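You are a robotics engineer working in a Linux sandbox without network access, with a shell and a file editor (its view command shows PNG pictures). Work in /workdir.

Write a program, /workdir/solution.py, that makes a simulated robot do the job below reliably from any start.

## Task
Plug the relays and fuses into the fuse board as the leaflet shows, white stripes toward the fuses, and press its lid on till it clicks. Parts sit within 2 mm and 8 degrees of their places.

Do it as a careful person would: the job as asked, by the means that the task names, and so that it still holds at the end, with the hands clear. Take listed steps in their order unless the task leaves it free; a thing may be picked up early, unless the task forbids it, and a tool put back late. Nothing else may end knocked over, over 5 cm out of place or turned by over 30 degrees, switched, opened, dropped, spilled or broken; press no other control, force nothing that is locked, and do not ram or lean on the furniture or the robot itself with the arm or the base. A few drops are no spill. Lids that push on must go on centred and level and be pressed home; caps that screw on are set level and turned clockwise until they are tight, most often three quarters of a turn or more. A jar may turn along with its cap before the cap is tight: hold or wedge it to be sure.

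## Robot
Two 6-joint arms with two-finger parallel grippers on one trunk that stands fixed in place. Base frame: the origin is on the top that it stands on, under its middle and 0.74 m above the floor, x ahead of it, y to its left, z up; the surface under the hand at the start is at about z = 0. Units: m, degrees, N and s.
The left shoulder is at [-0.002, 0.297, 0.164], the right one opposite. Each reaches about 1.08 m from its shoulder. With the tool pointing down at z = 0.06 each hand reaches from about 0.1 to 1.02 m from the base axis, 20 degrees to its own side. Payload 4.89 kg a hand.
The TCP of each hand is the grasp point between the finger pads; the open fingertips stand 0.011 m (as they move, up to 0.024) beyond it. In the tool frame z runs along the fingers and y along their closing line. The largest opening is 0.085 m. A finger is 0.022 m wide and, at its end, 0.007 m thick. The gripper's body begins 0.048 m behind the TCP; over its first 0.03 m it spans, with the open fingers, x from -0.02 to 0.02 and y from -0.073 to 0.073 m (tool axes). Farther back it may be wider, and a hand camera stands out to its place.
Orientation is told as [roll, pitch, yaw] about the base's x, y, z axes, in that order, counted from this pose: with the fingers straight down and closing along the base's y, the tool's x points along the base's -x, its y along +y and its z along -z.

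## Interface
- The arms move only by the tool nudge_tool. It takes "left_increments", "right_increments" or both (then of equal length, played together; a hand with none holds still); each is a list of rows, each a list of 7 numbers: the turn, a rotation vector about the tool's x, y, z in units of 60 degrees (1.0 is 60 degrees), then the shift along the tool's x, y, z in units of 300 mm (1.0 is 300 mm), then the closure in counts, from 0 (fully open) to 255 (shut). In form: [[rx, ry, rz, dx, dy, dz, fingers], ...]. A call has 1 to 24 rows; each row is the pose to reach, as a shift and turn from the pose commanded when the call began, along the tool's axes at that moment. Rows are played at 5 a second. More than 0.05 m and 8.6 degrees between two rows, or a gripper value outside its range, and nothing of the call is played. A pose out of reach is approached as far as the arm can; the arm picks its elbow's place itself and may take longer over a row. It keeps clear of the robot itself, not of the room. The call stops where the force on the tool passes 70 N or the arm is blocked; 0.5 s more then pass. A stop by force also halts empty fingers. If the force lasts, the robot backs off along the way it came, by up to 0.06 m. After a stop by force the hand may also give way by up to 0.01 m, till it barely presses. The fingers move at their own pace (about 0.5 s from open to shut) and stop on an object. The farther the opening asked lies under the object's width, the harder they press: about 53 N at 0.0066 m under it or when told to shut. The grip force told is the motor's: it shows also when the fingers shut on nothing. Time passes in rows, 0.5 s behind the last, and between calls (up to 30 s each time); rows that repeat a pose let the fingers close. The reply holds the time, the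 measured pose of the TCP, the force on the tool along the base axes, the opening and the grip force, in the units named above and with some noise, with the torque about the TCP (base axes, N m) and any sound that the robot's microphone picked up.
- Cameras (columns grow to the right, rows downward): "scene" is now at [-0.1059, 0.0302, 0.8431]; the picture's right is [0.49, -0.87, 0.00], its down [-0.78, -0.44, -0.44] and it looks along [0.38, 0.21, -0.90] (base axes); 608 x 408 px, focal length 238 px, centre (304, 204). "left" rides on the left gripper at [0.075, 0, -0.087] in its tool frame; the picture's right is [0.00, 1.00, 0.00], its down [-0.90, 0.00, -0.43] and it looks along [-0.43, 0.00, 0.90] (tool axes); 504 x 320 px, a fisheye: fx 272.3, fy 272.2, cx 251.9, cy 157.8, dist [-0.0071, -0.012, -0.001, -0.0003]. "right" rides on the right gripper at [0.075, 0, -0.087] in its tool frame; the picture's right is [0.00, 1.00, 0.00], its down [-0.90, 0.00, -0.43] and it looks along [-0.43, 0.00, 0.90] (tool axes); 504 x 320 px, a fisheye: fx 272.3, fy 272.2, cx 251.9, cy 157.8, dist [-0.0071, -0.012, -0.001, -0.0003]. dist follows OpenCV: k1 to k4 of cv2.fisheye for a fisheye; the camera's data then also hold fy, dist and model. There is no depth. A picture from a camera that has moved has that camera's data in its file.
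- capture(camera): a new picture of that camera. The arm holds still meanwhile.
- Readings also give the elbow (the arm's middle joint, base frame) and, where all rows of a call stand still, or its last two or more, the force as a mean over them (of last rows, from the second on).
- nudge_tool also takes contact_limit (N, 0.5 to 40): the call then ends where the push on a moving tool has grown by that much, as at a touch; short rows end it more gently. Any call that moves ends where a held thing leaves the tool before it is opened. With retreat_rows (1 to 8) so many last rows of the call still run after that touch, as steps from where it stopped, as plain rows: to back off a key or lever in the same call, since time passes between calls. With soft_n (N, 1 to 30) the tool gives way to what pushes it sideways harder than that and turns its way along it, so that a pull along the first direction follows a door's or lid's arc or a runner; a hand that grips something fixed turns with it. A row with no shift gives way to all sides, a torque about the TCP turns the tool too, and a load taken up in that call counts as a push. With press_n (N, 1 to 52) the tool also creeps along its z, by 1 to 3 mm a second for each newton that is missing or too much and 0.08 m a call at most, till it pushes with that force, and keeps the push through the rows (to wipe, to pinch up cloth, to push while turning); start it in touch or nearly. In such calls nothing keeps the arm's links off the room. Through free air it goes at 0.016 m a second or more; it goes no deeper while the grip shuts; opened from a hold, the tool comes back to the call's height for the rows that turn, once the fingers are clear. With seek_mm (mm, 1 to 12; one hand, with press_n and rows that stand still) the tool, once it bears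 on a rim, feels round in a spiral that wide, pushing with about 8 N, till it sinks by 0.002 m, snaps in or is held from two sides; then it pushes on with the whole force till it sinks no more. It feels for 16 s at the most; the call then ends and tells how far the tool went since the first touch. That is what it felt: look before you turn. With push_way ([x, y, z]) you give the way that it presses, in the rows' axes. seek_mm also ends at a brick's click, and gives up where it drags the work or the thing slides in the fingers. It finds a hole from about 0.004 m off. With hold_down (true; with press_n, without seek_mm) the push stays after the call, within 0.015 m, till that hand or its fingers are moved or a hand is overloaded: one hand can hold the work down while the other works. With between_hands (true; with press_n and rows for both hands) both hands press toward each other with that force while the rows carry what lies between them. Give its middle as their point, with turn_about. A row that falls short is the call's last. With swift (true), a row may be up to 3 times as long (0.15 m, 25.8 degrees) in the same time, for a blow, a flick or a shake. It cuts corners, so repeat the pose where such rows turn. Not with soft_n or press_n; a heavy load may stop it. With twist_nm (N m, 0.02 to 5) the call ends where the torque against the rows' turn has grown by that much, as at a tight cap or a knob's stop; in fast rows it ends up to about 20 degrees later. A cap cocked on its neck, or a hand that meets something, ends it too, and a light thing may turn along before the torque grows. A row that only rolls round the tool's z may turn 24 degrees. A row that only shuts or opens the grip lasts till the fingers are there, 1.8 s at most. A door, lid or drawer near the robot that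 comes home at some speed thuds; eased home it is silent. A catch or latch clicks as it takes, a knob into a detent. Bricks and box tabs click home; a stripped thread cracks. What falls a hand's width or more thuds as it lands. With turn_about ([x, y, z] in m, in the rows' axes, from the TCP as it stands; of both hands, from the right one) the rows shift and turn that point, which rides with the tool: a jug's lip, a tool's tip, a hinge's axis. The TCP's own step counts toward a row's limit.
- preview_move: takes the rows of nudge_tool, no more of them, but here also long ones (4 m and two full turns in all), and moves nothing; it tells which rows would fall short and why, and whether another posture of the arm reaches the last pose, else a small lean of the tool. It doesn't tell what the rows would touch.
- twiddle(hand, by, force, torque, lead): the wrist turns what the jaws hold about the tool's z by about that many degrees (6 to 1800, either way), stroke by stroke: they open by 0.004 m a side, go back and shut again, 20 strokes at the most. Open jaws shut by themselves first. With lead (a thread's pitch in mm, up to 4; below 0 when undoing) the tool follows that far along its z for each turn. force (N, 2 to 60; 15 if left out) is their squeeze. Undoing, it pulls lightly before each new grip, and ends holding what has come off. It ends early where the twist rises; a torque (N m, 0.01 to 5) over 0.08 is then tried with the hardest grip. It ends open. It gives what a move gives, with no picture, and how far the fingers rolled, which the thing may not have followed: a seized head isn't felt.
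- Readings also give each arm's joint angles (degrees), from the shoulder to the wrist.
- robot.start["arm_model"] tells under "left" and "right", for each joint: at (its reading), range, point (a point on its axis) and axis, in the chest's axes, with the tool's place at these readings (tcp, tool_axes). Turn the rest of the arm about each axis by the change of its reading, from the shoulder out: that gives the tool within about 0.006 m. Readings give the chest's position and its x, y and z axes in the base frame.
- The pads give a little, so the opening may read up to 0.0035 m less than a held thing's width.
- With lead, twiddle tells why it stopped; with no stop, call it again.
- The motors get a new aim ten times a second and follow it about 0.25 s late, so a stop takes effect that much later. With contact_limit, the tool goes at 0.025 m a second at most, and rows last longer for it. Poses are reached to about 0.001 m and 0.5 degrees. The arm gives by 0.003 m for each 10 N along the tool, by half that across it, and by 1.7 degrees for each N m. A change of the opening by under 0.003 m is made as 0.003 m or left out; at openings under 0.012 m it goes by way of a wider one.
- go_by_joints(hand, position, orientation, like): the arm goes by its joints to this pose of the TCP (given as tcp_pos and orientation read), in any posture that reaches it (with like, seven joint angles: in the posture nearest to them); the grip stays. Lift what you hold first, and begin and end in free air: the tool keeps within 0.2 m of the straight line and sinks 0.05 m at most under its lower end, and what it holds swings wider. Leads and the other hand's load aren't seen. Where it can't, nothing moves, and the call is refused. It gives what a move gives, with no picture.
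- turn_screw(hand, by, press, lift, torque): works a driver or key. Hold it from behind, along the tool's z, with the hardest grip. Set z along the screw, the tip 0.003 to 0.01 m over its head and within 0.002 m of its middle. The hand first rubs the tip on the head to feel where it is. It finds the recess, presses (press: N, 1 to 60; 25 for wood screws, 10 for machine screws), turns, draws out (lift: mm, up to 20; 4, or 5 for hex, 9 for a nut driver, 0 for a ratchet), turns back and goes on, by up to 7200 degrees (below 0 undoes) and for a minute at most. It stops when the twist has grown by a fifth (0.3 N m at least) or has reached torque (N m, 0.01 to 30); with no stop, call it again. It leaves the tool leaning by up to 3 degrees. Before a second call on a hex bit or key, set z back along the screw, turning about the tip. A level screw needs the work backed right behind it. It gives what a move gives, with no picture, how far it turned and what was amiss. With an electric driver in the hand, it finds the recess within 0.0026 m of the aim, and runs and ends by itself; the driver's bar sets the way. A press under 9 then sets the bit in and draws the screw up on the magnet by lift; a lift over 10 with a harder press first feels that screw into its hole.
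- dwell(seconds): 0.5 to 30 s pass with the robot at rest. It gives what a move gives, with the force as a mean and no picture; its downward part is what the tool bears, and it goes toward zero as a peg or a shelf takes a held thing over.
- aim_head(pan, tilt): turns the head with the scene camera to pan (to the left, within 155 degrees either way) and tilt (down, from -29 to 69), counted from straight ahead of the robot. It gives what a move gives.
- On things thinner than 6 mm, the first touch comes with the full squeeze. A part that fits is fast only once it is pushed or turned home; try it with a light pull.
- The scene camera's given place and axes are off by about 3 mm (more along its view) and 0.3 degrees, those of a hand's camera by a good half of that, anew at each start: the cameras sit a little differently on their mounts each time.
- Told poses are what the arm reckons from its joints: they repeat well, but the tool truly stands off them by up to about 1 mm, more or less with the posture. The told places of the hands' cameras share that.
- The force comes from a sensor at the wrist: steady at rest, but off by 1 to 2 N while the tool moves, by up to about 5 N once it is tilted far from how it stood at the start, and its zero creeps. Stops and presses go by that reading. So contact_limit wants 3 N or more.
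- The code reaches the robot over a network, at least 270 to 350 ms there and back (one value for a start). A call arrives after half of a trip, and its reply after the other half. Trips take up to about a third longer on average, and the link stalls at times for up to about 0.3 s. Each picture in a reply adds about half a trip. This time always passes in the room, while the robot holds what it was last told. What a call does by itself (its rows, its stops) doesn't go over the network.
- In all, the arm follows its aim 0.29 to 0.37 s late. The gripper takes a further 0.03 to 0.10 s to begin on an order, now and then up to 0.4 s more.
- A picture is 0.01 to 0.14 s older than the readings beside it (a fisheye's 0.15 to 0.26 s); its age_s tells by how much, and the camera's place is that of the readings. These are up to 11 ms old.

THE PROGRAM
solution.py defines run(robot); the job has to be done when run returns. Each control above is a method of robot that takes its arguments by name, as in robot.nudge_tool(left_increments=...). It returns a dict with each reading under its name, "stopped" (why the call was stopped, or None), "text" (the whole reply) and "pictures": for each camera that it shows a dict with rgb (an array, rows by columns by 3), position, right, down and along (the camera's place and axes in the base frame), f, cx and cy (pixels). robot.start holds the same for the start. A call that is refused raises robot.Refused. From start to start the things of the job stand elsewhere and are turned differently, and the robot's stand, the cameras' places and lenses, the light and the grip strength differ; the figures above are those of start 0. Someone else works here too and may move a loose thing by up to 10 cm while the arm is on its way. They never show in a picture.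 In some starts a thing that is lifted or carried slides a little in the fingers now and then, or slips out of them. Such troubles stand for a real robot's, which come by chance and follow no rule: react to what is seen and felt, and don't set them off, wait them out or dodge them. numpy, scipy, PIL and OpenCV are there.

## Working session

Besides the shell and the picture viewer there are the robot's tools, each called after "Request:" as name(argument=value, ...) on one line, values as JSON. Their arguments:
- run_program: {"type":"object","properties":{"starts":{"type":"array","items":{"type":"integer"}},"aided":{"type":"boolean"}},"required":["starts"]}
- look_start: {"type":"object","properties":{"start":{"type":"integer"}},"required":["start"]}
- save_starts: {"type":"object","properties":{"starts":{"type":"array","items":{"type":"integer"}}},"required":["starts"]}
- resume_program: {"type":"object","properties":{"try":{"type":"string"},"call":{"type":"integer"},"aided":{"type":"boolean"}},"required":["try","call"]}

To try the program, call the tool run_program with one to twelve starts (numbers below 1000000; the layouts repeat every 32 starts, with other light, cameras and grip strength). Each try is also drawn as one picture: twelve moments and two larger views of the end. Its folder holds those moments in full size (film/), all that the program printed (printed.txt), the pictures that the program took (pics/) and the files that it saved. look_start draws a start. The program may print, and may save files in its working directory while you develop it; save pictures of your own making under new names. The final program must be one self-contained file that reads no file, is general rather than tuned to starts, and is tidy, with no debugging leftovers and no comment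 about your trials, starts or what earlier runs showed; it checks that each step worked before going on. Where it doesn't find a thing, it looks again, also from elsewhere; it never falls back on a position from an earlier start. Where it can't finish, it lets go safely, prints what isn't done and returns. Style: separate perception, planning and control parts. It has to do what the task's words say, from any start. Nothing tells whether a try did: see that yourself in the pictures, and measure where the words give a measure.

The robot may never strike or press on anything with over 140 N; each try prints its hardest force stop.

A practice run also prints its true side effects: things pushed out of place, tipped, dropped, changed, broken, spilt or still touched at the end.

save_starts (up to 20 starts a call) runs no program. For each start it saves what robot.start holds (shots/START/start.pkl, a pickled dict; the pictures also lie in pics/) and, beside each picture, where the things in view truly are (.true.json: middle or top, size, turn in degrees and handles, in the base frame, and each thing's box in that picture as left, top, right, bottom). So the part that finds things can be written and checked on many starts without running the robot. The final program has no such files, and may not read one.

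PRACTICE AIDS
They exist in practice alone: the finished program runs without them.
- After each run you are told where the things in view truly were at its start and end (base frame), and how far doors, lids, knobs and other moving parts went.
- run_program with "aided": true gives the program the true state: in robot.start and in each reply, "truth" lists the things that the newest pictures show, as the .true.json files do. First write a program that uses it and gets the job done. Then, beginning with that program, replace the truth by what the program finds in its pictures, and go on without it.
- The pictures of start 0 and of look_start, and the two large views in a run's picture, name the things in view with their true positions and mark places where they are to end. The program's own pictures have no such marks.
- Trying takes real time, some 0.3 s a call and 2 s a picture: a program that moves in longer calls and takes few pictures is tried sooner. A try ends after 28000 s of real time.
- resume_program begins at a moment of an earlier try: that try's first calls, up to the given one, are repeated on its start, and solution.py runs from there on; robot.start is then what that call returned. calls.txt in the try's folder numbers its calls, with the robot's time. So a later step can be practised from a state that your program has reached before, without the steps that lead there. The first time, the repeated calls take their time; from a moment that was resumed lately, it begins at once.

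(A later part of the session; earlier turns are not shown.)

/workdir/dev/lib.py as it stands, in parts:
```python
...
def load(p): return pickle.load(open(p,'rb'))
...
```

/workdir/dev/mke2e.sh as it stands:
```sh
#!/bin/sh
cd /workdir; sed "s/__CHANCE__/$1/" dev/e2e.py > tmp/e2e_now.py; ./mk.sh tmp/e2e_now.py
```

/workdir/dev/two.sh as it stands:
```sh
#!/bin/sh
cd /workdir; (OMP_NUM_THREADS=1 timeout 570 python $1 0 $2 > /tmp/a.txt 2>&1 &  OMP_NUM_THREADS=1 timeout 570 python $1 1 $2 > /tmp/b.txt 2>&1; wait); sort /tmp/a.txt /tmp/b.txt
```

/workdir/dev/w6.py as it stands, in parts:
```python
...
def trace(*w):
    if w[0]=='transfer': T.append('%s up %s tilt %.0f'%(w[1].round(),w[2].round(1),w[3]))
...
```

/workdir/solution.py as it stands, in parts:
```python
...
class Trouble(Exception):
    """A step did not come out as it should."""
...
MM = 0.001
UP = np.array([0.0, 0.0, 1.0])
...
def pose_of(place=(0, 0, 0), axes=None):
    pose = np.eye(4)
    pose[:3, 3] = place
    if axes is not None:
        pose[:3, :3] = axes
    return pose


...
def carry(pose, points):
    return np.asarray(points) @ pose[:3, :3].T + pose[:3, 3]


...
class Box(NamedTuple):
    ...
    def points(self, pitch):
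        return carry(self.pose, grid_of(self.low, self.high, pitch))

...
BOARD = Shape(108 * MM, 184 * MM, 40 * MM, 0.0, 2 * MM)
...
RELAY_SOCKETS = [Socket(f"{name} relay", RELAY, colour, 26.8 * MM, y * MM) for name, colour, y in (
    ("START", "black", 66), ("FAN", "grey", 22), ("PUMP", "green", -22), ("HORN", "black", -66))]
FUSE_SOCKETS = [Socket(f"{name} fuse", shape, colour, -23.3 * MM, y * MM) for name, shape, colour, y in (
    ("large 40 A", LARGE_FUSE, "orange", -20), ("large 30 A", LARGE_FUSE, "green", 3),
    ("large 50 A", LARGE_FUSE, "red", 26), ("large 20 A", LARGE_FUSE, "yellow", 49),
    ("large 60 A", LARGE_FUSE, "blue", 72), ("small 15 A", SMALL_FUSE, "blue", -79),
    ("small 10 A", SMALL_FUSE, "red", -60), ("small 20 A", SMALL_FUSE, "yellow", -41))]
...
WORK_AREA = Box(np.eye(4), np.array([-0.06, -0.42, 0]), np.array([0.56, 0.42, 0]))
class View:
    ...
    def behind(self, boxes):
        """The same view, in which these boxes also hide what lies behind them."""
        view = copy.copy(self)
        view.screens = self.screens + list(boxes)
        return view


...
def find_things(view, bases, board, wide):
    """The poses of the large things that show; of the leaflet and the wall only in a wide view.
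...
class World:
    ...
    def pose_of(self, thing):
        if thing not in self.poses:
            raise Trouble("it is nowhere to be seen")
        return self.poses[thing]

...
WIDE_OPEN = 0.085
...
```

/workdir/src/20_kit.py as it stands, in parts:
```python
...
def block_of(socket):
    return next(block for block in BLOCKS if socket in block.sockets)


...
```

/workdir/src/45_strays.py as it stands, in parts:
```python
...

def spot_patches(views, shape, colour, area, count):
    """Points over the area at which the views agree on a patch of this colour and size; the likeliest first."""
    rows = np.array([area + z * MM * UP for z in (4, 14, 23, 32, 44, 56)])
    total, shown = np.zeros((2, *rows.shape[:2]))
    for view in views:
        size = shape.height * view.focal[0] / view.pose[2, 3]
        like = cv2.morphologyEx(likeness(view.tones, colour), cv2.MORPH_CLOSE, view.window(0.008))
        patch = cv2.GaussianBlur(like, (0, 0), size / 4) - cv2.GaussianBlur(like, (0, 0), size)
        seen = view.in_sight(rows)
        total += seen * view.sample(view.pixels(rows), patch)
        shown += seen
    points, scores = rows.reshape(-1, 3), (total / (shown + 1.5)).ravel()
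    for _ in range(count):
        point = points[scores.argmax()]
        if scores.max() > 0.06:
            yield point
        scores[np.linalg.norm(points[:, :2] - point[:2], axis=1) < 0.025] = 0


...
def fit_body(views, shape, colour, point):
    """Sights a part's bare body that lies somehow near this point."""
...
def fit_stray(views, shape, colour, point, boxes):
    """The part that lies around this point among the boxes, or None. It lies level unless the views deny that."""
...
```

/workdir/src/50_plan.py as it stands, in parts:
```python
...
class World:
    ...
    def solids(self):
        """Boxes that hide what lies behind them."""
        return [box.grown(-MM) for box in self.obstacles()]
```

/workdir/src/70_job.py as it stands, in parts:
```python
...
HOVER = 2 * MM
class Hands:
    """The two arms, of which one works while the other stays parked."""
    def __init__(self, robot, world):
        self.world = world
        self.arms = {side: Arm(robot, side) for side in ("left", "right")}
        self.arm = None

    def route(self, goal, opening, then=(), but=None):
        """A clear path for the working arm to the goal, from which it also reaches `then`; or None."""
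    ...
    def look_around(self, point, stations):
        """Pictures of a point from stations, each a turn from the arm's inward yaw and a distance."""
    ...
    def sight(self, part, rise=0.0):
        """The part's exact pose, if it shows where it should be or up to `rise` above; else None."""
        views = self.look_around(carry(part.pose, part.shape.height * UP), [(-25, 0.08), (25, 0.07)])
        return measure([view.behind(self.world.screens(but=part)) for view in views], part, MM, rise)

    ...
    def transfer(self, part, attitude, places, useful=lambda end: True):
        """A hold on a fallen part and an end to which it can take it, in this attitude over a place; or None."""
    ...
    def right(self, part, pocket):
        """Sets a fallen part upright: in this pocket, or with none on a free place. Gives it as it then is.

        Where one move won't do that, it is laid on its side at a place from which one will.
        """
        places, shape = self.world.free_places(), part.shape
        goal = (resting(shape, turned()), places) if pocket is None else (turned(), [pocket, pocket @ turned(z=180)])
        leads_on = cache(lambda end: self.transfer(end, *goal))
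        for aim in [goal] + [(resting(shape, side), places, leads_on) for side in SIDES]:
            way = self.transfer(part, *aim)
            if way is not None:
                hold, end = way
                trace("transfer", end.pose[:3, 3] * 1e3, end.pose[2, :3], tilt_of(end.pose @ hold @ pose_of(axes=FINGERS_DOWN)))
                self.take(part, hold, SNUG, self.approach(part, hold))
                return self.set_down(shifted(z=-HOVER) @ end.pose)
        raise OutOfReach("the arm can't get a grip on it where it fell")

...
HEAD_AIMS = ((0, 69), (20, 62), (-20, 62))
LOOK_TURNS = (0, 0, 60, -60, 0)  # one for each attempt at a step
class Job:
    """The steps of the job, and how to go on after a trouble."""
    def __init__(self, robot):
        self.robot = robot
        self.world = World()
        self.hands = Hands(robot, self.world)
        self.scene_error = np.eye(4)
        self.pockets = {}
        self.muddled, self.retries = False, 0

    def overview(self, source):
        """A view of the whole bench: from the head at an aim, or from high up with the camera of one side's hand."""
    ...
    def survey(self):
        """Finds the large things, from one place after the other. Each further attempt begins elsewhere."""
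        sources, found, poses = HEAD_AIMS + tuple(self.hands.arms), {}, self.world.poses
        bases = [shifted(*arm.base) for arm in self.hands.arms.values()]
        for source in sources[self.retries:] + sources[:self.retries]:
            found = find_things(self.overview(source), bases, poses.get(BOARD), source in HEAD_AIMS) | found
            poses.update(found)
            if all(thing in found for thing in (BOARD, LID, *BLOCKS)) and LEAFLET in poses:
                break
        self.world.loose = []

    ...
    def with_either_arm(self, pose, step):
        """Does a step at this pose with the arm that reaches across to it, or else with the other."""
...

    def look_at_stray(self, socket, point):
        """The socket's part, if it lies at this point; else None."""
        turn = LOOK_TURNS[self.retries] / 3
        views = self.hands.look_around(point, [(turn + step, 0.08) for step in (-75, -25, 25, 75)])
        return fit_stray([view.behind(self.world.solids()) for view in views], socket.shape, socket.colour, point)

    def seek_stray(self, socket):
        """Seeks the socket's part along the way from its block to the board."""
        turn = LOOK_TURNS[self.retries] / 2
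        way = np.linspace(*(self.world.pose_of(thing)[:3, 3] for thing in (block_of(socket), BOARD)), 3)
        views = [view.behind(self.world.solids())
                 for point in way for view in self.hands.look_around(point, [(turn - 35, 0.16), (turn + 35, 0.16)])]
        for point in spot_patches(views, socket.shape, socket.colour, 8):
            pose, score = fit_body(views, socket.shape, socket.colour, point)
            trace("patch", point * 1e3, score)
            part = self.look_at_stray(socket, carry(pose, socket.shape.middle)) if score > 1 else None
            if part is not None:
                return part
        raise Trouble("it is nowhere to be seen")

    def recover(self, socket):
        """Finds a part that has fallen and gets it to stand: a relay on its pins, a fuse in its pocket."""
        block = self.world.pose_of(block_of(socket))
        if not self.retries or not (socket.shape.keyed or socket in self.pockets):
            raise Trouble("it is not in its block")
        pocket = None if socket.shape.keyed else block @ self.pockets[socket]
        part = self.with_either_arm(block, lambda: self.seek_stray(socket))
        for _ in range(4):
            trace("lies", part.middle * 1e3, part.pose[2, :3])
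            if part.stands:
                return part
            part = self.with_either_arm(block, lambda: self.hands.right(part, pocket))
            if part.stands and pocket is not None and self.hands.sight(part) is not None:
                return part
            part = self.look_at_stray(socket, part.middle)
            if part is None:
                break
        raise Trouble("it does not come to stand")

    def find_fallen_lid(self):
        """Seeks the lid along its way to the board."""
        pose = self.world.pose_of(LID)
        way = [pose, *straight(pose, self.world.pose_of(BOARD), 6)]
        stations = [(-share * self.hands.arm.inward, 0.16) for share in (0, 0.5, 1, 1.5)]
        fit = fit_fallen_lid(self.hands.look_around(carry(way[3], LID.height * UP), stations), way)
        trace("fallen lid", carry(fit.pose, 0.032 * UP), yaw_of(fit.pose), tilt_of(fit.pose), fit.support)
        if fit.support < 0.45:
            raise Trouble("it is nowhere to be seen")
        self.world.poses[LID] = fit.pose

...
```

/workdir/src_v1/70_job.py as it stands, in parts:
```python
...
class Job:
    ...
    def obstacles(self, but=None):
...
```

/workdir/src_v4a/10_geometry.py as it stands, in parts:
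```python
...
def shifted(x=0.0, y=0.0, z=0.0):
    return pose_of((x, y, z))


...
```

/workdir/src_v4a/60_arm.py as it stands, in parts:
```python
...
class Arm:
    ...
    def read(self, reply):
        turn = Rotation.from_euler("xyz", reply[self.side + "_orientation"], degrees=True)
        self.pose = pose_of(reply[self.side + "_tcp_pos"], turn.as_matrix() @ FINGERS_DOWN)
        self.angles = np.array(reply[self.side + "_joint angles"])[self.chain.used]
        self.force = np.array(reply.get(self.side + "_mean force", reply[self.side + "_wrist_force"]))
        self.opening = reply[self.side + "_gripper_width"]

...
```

```bash
cd /workdir; python - <<'PY'
def sub(f,a,b,n=1):
    t=open(f).read(); assert t.count(a)>=1,(f,a); open(f,'w').write(t.replace(a,b,n))
J='src/70_job.py'
sub(J,"leads_on = cache(lambda end: self.transfer(end, *goal))","leads_on = cache(lambda end: self.transfer(replace(end, pose=shifted(z=-HOVER) @ end.pose), *goal))")
PY
dev/two.sh dev/w6.py
```

```text
37_00 119:green relay [0.013, 0.232, 0.032] 90 ['[340. 127.  16.] up [ 0. -1.  0.] tilt 0', 'pick 0x', '[ 227. -264.   31.] up [0. 0. 1.] tilt 60', 'pick 30x'] [12] 10 s
37_01 119:large orange fuse [0.187, -0.246, 0.022] 90 ['[ 141. -210.    6.] up [0. 1. 0.] tilt 0', 'pick 0z', '[ 197. -244.   20.] up [0. 0. 1.] tilt 45', 'pick 45x'] [8] 20 s
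37_02 119:large yellow fuse [0.188, -0.025, 0.044] 90 ['left NO', 'right NO'] [0] 9 s
37_03 119:large blue fuse [0.158, -0.071, 0.044] 90 ['[  49. -210.    6.] up [0. 1. 0.] tilt 30', 'pick 30x', '[ 193. -282.   20.] up [0. 0. 1.] tilt 45', 'pick 45x'] [8] 7 s
37_04 119:small red fuse [0.229, -0.22, 0.021] 90 ['[  54. -210.    5.] up [0. 1. 0.] tilt 0', 'pick 0x', '[ 189. -320.   20.] up [0. 0. 1.] tilt 30', 'pick 60x'] [8] 6 s
37_05 119:small yellow fuse [0.176, -0.127, 0.005] 83 ['left NO', 'right NO'] [0] 5 s
37_06 120:green relay stands
37_07 120:large orange fuse [0.168, -0.231, 0.022] 90 ['[ 348. -202.    6.] up [0. 1. 0.] tilt 15', 'pick 15z', '[ 143. -241.   20.] up [0. 0. 1.] tilt 30', 'pick 60x'] [8] 14 s
37_08 120:large green fuse [0.22, -0.236, 0.028] 111 ['[ 340. -221.    6.] up [0. 1. 0.] tilt 45', 'pick 27x', '[ 229. -286.   20.] up [0. 0. 1.] tilt 45', 'pick 45x'] [12] 11 s
37_09 120:large yellow fuse [0.267, -0.229, 0.004] 90 ['[ 201. -215.   20.] up [0. 0. 1.] tilt 45', 'pick 45x'] [3] 2 s
37_10 120:large blue fuse [0.132, -0.325, 0.004] 90 ['[  49. -210.    6.] up [ 0. -1.  0.] tilt 15', 'pick 15x', '[ 241. -324.   20.] up [0. 0. 1.] tilt 45', 'pick 45x'] [8] 9 s
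37_11 120:small blue fuse [0.206, -0.169, 0.009] 180 ['[ 340. -146.   12.] up [-1.  0.  0.] tilt 60', 'pick 30y', '[ 270. -233.   20.] up [0. 0. 1.] tilt 45', 'pick 45y'] [8] 30 s
37_13 121:green relay [0.213, 0.132, 0.023] 157 ['[ 340. -267.   16.] up [1. 0. 0.] tilt 45', 'pick 23y', '[ 102. -219.   31.] up [0. 0. 1.] tilt 60', 'pick 30y'] [8] 8 s
37_15 121:large yellow fuse [0.157, -0.055, 0.044] 90 ['left NO', 'right NO'] [0] 9 s
37_16 121:small yellow fuse [0.316, -0.136, 0.003] 90 ['[  94. -220.   23.] up [0. 1. 0.] tilt 0', 'pick 0x', '[ 136. -227.   20.] up [0. 0. 1.] tilt 30', 'pick 60x'] [8] 8 s
37_18 122:large green fuse [0.171, -0.145, 0.004] 90 ['[  49. -210.    6.] up [0. 1. 0.] tilt 0', 'pick 0z', '[ 250. -280.   20.] up [0. 0. 1.] tilt 45', 'pick 45x'] [8] 7 s
37_19 122:large red fuse [0.135, -0.14, 0.005] 79 ['[  71. -210.    6.] up [0. 1. 0.] tilt 45', 'pick 45x', '[ 154. -194.   20.] up [0. 0. 1.] tilt 60', 'pick 30x'] [8] 10 s
37_20 122:large yellow fuse [0.291, -0.062, 0.01] 90 ['[ 52. 288.   6.] up [0. 1. 0.] tilt 60', 'pick 40z', '[ 224. -209.   20.] up [0. 0. 1.] tilt 30', 'pick 60x'] [8] 8 s
37_21 122:large blue fuse [0.211, -0.129, 0.007] 90 ['[ 68. 288.   6.] up [0. 1. 0.] tilt 30', 'pick 19z', '[ 181. -266.   20.] up [0. 0. 1.] tilt 30', 'pick 60x'] [10] 11 s
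37_22 122:small blue fuse [0.25, -0.138, 0.003] 90 ['[ 37. 129.  23.] up [0. 1. 0.] tilt 0', 'pick 0x', '[ 210. -173.   20.] up [0. 0. 1.] tilt 30', 'pick 60x'] [8] 7 s
a00 113:black relay [-0.002, 0.154, 0.014] 90 ['[ 279. -289.   16.] up [ 0. -1.  0.] tilt 15', 'pick 15z', '[ 270. -280.   13.] up [0. 0. 1.] tilt 45', 'pick 45x'] [8] 7 s
a01 113:green relay [0.333, 0.031, 0.014] 90 ['[ 270. -280.   13.] up [0. 0. 1.] tilt 45', 'pick 45y'] [3] 2 s
a03 113:large orange fuse [0.029, -0.176, 0.033] 90 ['[  34. -179.   20.] up [0. 0. 1.] tilt 60', 'pick 30y'] [3] 2 s
a05 113:large red fuse [0.01, -0.093, 0.004] 90 ['[ 281. -280.    6.] up [ 0. -1.  0.] tilt 30', 'pick 30x', '[  13. -147.   20.] up [-0. -0.  1.] tilt 45', 'pick 45x'] [8] 8 s
a07 113:large blue fuse [0.082, -0.067, 0.004] 90 ['left NO', '[ 262. -272.    6.] up [0. 1. 0.] tilt 0', 'pick 0z', '[  54. -211.   20.] up [-0. -0.  1.] tilt 45', 'pick 45x'] [8] 64 s
a09 114:grey relay [0.203, 0.33, 0.014] 90 ['[ 331. -271.   16.] up [0. 1. 0.] tilt 0', 'pick 0z', '[  60. -280.   13.] up [0. 0. 1.] tilt 60', 'pick 30x'] [8] 6 s
a10 114:green relay [0.014, 0.257, 0.014] 90 ['[ 331. -271.   16.] up [1. 0. 0.] tilt 0', 'pick 0y', '[ 209. -266.   31.] up [0. 0. 1.] tilt 60', 'pick 30y'] [8] 10 s
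a11 114:black relay [0.184, 0.18, 0.014] 90 ['right NO', '[ 200. -256.   34.] up [0. 1. 0.] tilt 60', 'pick 60z', '[  60. -280.   13.] up [0. 0. 1.] tilt 45', 'pick 45x'] [8] 17 s
a12 114:large orange fuse [0.176, -0.238, 0.022] 90 ['[  49. -210.    6.] up [ 0. -1.  0.] tilt 0', 'pick 0x', '[ 181. -243.   20.] up [-0.  0.  1.] tilt 45', 'pick 45x'] [8] 10 s
a19 115:black relay stands
a22 115:black relay [0.13, 0.191, 0.014] 90 ['[ 261. -271.   16.] up [1. 0. 0.] tilt 0', 'pick 0y', '[  62. -244.   31.] up [0. 0. 1.] tilt 60', 'pick 30y'] [8] 16 s
a23 115:large green fuse [0.059, -0.075, 0.004] 90 ['[ 192. -202.    6.] up [0. 1. 0.] tilt 15', 'pick 15z', '[  88. -296.   20.] up [ 0. -0.  1.] tilt 30', 'pick 60x'] [8] 30 s
a24 115:large red fuse [0.058, -0.183, 0.033] 90 ['[  27. -182.   20.] up [ 0. -0.  1.] tilt 45', 'pick 45y'] [3] 2 s
a25 115:small red fuse [0.189, -0.19, 0.003] 90 ['left NO', '[ 266. -284.   12.] up [-1.  0.  0.] tilt 30', 'pick 60z', '[  28. -297.   20.] up [0. 0. 1.] tilt 60', 'pick 30y'] [8] 97 s
a26 115:small yellow fuse [0.123, -0.142, 0.003] 90 ['[ 196. -206.    5.] up [ 0. -1.  0.] tilt 45', 'pick 45x', '[  88. -258.   20.] up [0. 0. 1.] tilt 30', 'pick 60x'] [8] 6 s
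a27 116:black relay [0.159, 0.134, 0.014] 90 ['[ 270. -293.   16.] up [-1.  0.  0.] tilt 0', 'pick 0y', '[ 270. -280.   13.] up [0. 0. 1.] tilt 60', 'pick 30y'] [8] 7 s
a29 116:green relay [0.095, -0.024, 0.014] 90 ['[ 257. -280.   16.] up [1. 0. 0.] tilt 15', 'pick 15y', '[ 156. -242.   31.] up [0. 0. 1.] tilt 60', 'pick 30y'] [8] 7 s
a31 116:large red fuse [0.09, 0.011, 0.004] 90 ['left NO', 'right NO'] [0] 7 s
a32 116:large yellow fuse [0.297, -0.158, 0.017] 180 ['[ 36. 189.  24.] up [0. 1. 0.] tilt 45', 'pick 45x', '[ 190. -238.   20.] up [ 0. -0.  1.] tilt 30', 'pick 60x'] [8] 7 s
a33 116:large blue fuse [-0.004, -0.089, 0.004] 90 ['[ 120. -253.   20.] up [-0.  0.  1.] tilt 45', 'pick 45x'] [3] 2 s
a34 116:small blue fuse [0.261, -0.228, 0.009] 180 ['[ 52. 189.  30.] up [1. 0. 0.] tilt 0', 'pick 0y', '[ 202. -202.   20.] up [ 0. -0.  1.] tilt 30', 'pick 60y'] [8] 20 s
a35 116:small red fuse [0.107, -0.296, 0.021] 90 ['[ 40. 189.  23.] up [0. 1. 0.] tilt 15', 'pick 15x', '[ 108. -290.   20.] up [ 0. -0.  1.] tilt 30', 'pick 60x'] [8] 7 s
a37 117:green relay stands
a40 118:black relay [0.259, 0.113, 0.019] 180 ['[ 81. 136.  34.] up [-1.  0.  0.] tilt 60', 'pick 30y', '[ 60. 280.  13.] up [0. 0. 1.] tilt 45', 'pick 45y'] [8] 6 s
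a42 118:large red fuse [0.035, -0.079, 0.004] 90 ['[ 82. 124.  24.] up [0. 1. 0.] tilt 30', 'pick 30x', '[  12. -165.   20.] up [0. 0. 1.] tilt 30', 'pick 60x'] [8] 18 s
a43 118:large blue fuse [0.137, -0.046, 0.044] 90 ['left NO', '[340.  59.   6.] up [ 0. -1.  0.] tilt 15', 'pick 15x', '[  46. -233.   20.] up [0. 0. 1.] tilt 45', 'pick 45x'] [8] 60 s
a46 118:small yellow fuse [0.161, -0.184, 0.003] 90 ['[257. 171.  56.] up [-1.  0.  0.] tilt 60', 'pick 30z', '[  99. -207.   20.] up [-0. -0.  1.] tilt 45', 'pick 45y'] [8] 20 s
```

```bash
cd /workdir; python - <<'PY'
def sub(f,a,b,n=1):
    t=open(f).read(); assert t.count(a)>=1,(f,a); open(f,'w').write(t.replace(a,b,n))
J='src/70_job.py'
t=open(J).read(); a=t.index("    def look_at_stray(self"); b=t.index("    def find_fallen_lid(")
t=t[:a]+'''    def look_at_stray(self, socket, point):
        """The socket's part, if it lies at this point; else None."""
        turn = LOOK_TURNS[self.retries] / 3
        views = self.hands.look_around(point, [(turn + step, 0.08) for step in (-75, -25, 25, 75)])
        return fit_stray([view.behind(self.world.solids()) for view in views],
                         socket.shape, socket.colour, point, self.world.obstacles())

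    def seek_stray(self, socket, last_seen):
        """Seeks the socket's part along the way from where it was last seen to the board."""
        turn = LOOK_TURNS[self.retries] / 2
        way = np.linspace(last_seen[:3, 3], self.world.pose_of(BOARD)[:3, 3], 3)
        views = [view.behind(self.world.solids())
                 for point in way for view in self.hands.look_around(point, [(turn - 35, 0.16), (turn + 35, 0.16)])]
        for point in spot_patches(views, socket.shape, socket.colour, self.hands.bases):
            pose, score = fit_body(views, socket.shape, socket.colour, point)
            trace("patch", point * 1e3, score)
            part = self.look_at_stray(socket, carry(pose, socket.shape.middle)) if score > 1 else None
            if part is not None:
                return part
        raise Trouble("it is nowhere to be seen")

    def recover(self, socket):
        """Finds a part that has fallen and gets it to stand: a relay on its pins, a fuse in its pocket."""
        block = self.world.pose_of(block_of(socket))
        if not self.retries or not (socket.shape.keyed or socket in self.pockets):
            raise Trouble("it is not in its block")
        pocket = None if socket.shape.keyed else block @ self.pockets[socket]
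        last_seen = self.strays.get(socket, block)
        part = self.with_either_arm(last_seen, lambda: self.seek_stray(socket, last_seen))
        for _ in range(4):
            trace("lies", part.middle * 1e3, part.pose[2, :3])
            self.strays[socket] = part.pose
            if part.stands:
                return part
            part = self.with_either_arm(block, lambda: self.hands.right(part, pocket))
            self.strays[socket] = part.pose
            if part.stands and pocket is not None and self.hands.sight(part) is not None:
                return part
            part = self.look_at_stray(socket, part.middle)
            if part is None:
                break
        raise Trouble("it does not come to stand")

'''+t[b:]
open(J,'w').write(t)
sub(J,"        self.pockets = {}\n","        self.pockets, self.strays = {}, {}\n")
sub(J,"""        self.arm = None

    def route(""","""        self.bases = [shifted(*arm.base) for arm in self.arms.values()]
        self.arm = None

    def route(""")
sub(J,"""        bases = [shifted(*arm.base) for arm in self.hands.arms.values()]
        for source in sources[self.retries:] + sources[:self.retries]:
            found = find_things(self.overview(source), bases, poses.get(BOARD), source in HEAD_AIMS) | found
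""","""        for source in sources[self.retries:] + sources[:self.retries]:
            found = find_things(self.overview(source), self.hands.bases, poses.get(BOARD), source in HEAD_AIMS) | found
""")
S='src/45_strays.py'
sub(S,'''def spot_patches(views, shape, colour, area, count):
    """Points over the area at which the views agree on a patch of this colour and size; the likeliest first."""
    rows = np.array([area + z * MM * UP for z in (4, 14, 23, 32, 44, 56)])
''','''def spot_patches(views, shape, colour, bases):
    """Points clear of the arms' bases at which the views agree on a patch of this colour; the likeliest first."""
    area = WORK_AREA.points(0.005)
    area = area[np.all([np.linalg.norm(area[:, :2] - base[:2, 3], axis=1) > 0.125 for base in bases], 0)]
    rows = np.array([area + z * MM * UP for z in (4, 14, 23, 32, 44, 56)])
''')
sub(S,"    for _ in range(count):\n","    for _ in range(10):\n")
PY
cat > dev/e2e.py <<'PY'

# ---- injected drops (development only)
_RNG = np.random.default_rng()
_CUR = {}
_RELAYS, _FUSES = __CHANCE__
def inject_drop(self, goal, share):
    arm = self.arm
    path = self.route(goal, arm.opening, but=arm.load)
    k = min(int(share * (len(path) - 2)), 19)
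    path = path[:k + 3]
    rows = arm.rows(path + path[-1:] * 2)
    arm.closure = float(255 * (1 - (arm.opening + 0.012) / WIDE_OPEN))
    for row in rows[arm.side + '_increments'][k:]: row[6] = arm.closure
    arm.read(arm.robot.nudge_tool(**rows)); arm.aim = path[-1]
    trace('INJECT drop', arm.load.colour, arm.load.shape.length, share, k, path[k][:3, 3])
_travel = Hands.travel
def travel(self, goal):
    if self.arm.load is None or not _CUR.get('drop'):
        return _travel(self, goal)
    _CUR['drop'] = False
    inject_drop(self, goal, _RNG.uniform(0.15, 0.95))
    raise Trouble('injected')
Hands.travel = travel
_fill = Job.fill
_DROPS = [RELAY_SOCKETS[i] for i in _RNG.choice(4, _RELAYS, replace=False)] + [FUSE_SOCKETS[i] for i in _RNG.choice(8, _FUSES, replace=False)]
def fill(self, socket):
    if len(_LOG) > 800:
        raise SystemError('enough')
    if not self.retries:
        _CUR['drop'] = socket in _DROPS
    _fill(self, socket)
    trace('SEATED', socket.name, self.retries)
Job.fill = fill
PY
dev/mke2e.sh "1, 1"; python -c "import ast;ast.parse(open('solution.py').read())"; python -m pyflakes solution.py 2>&1 | head
```

```text
python3.13: No module named pyflakes
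```

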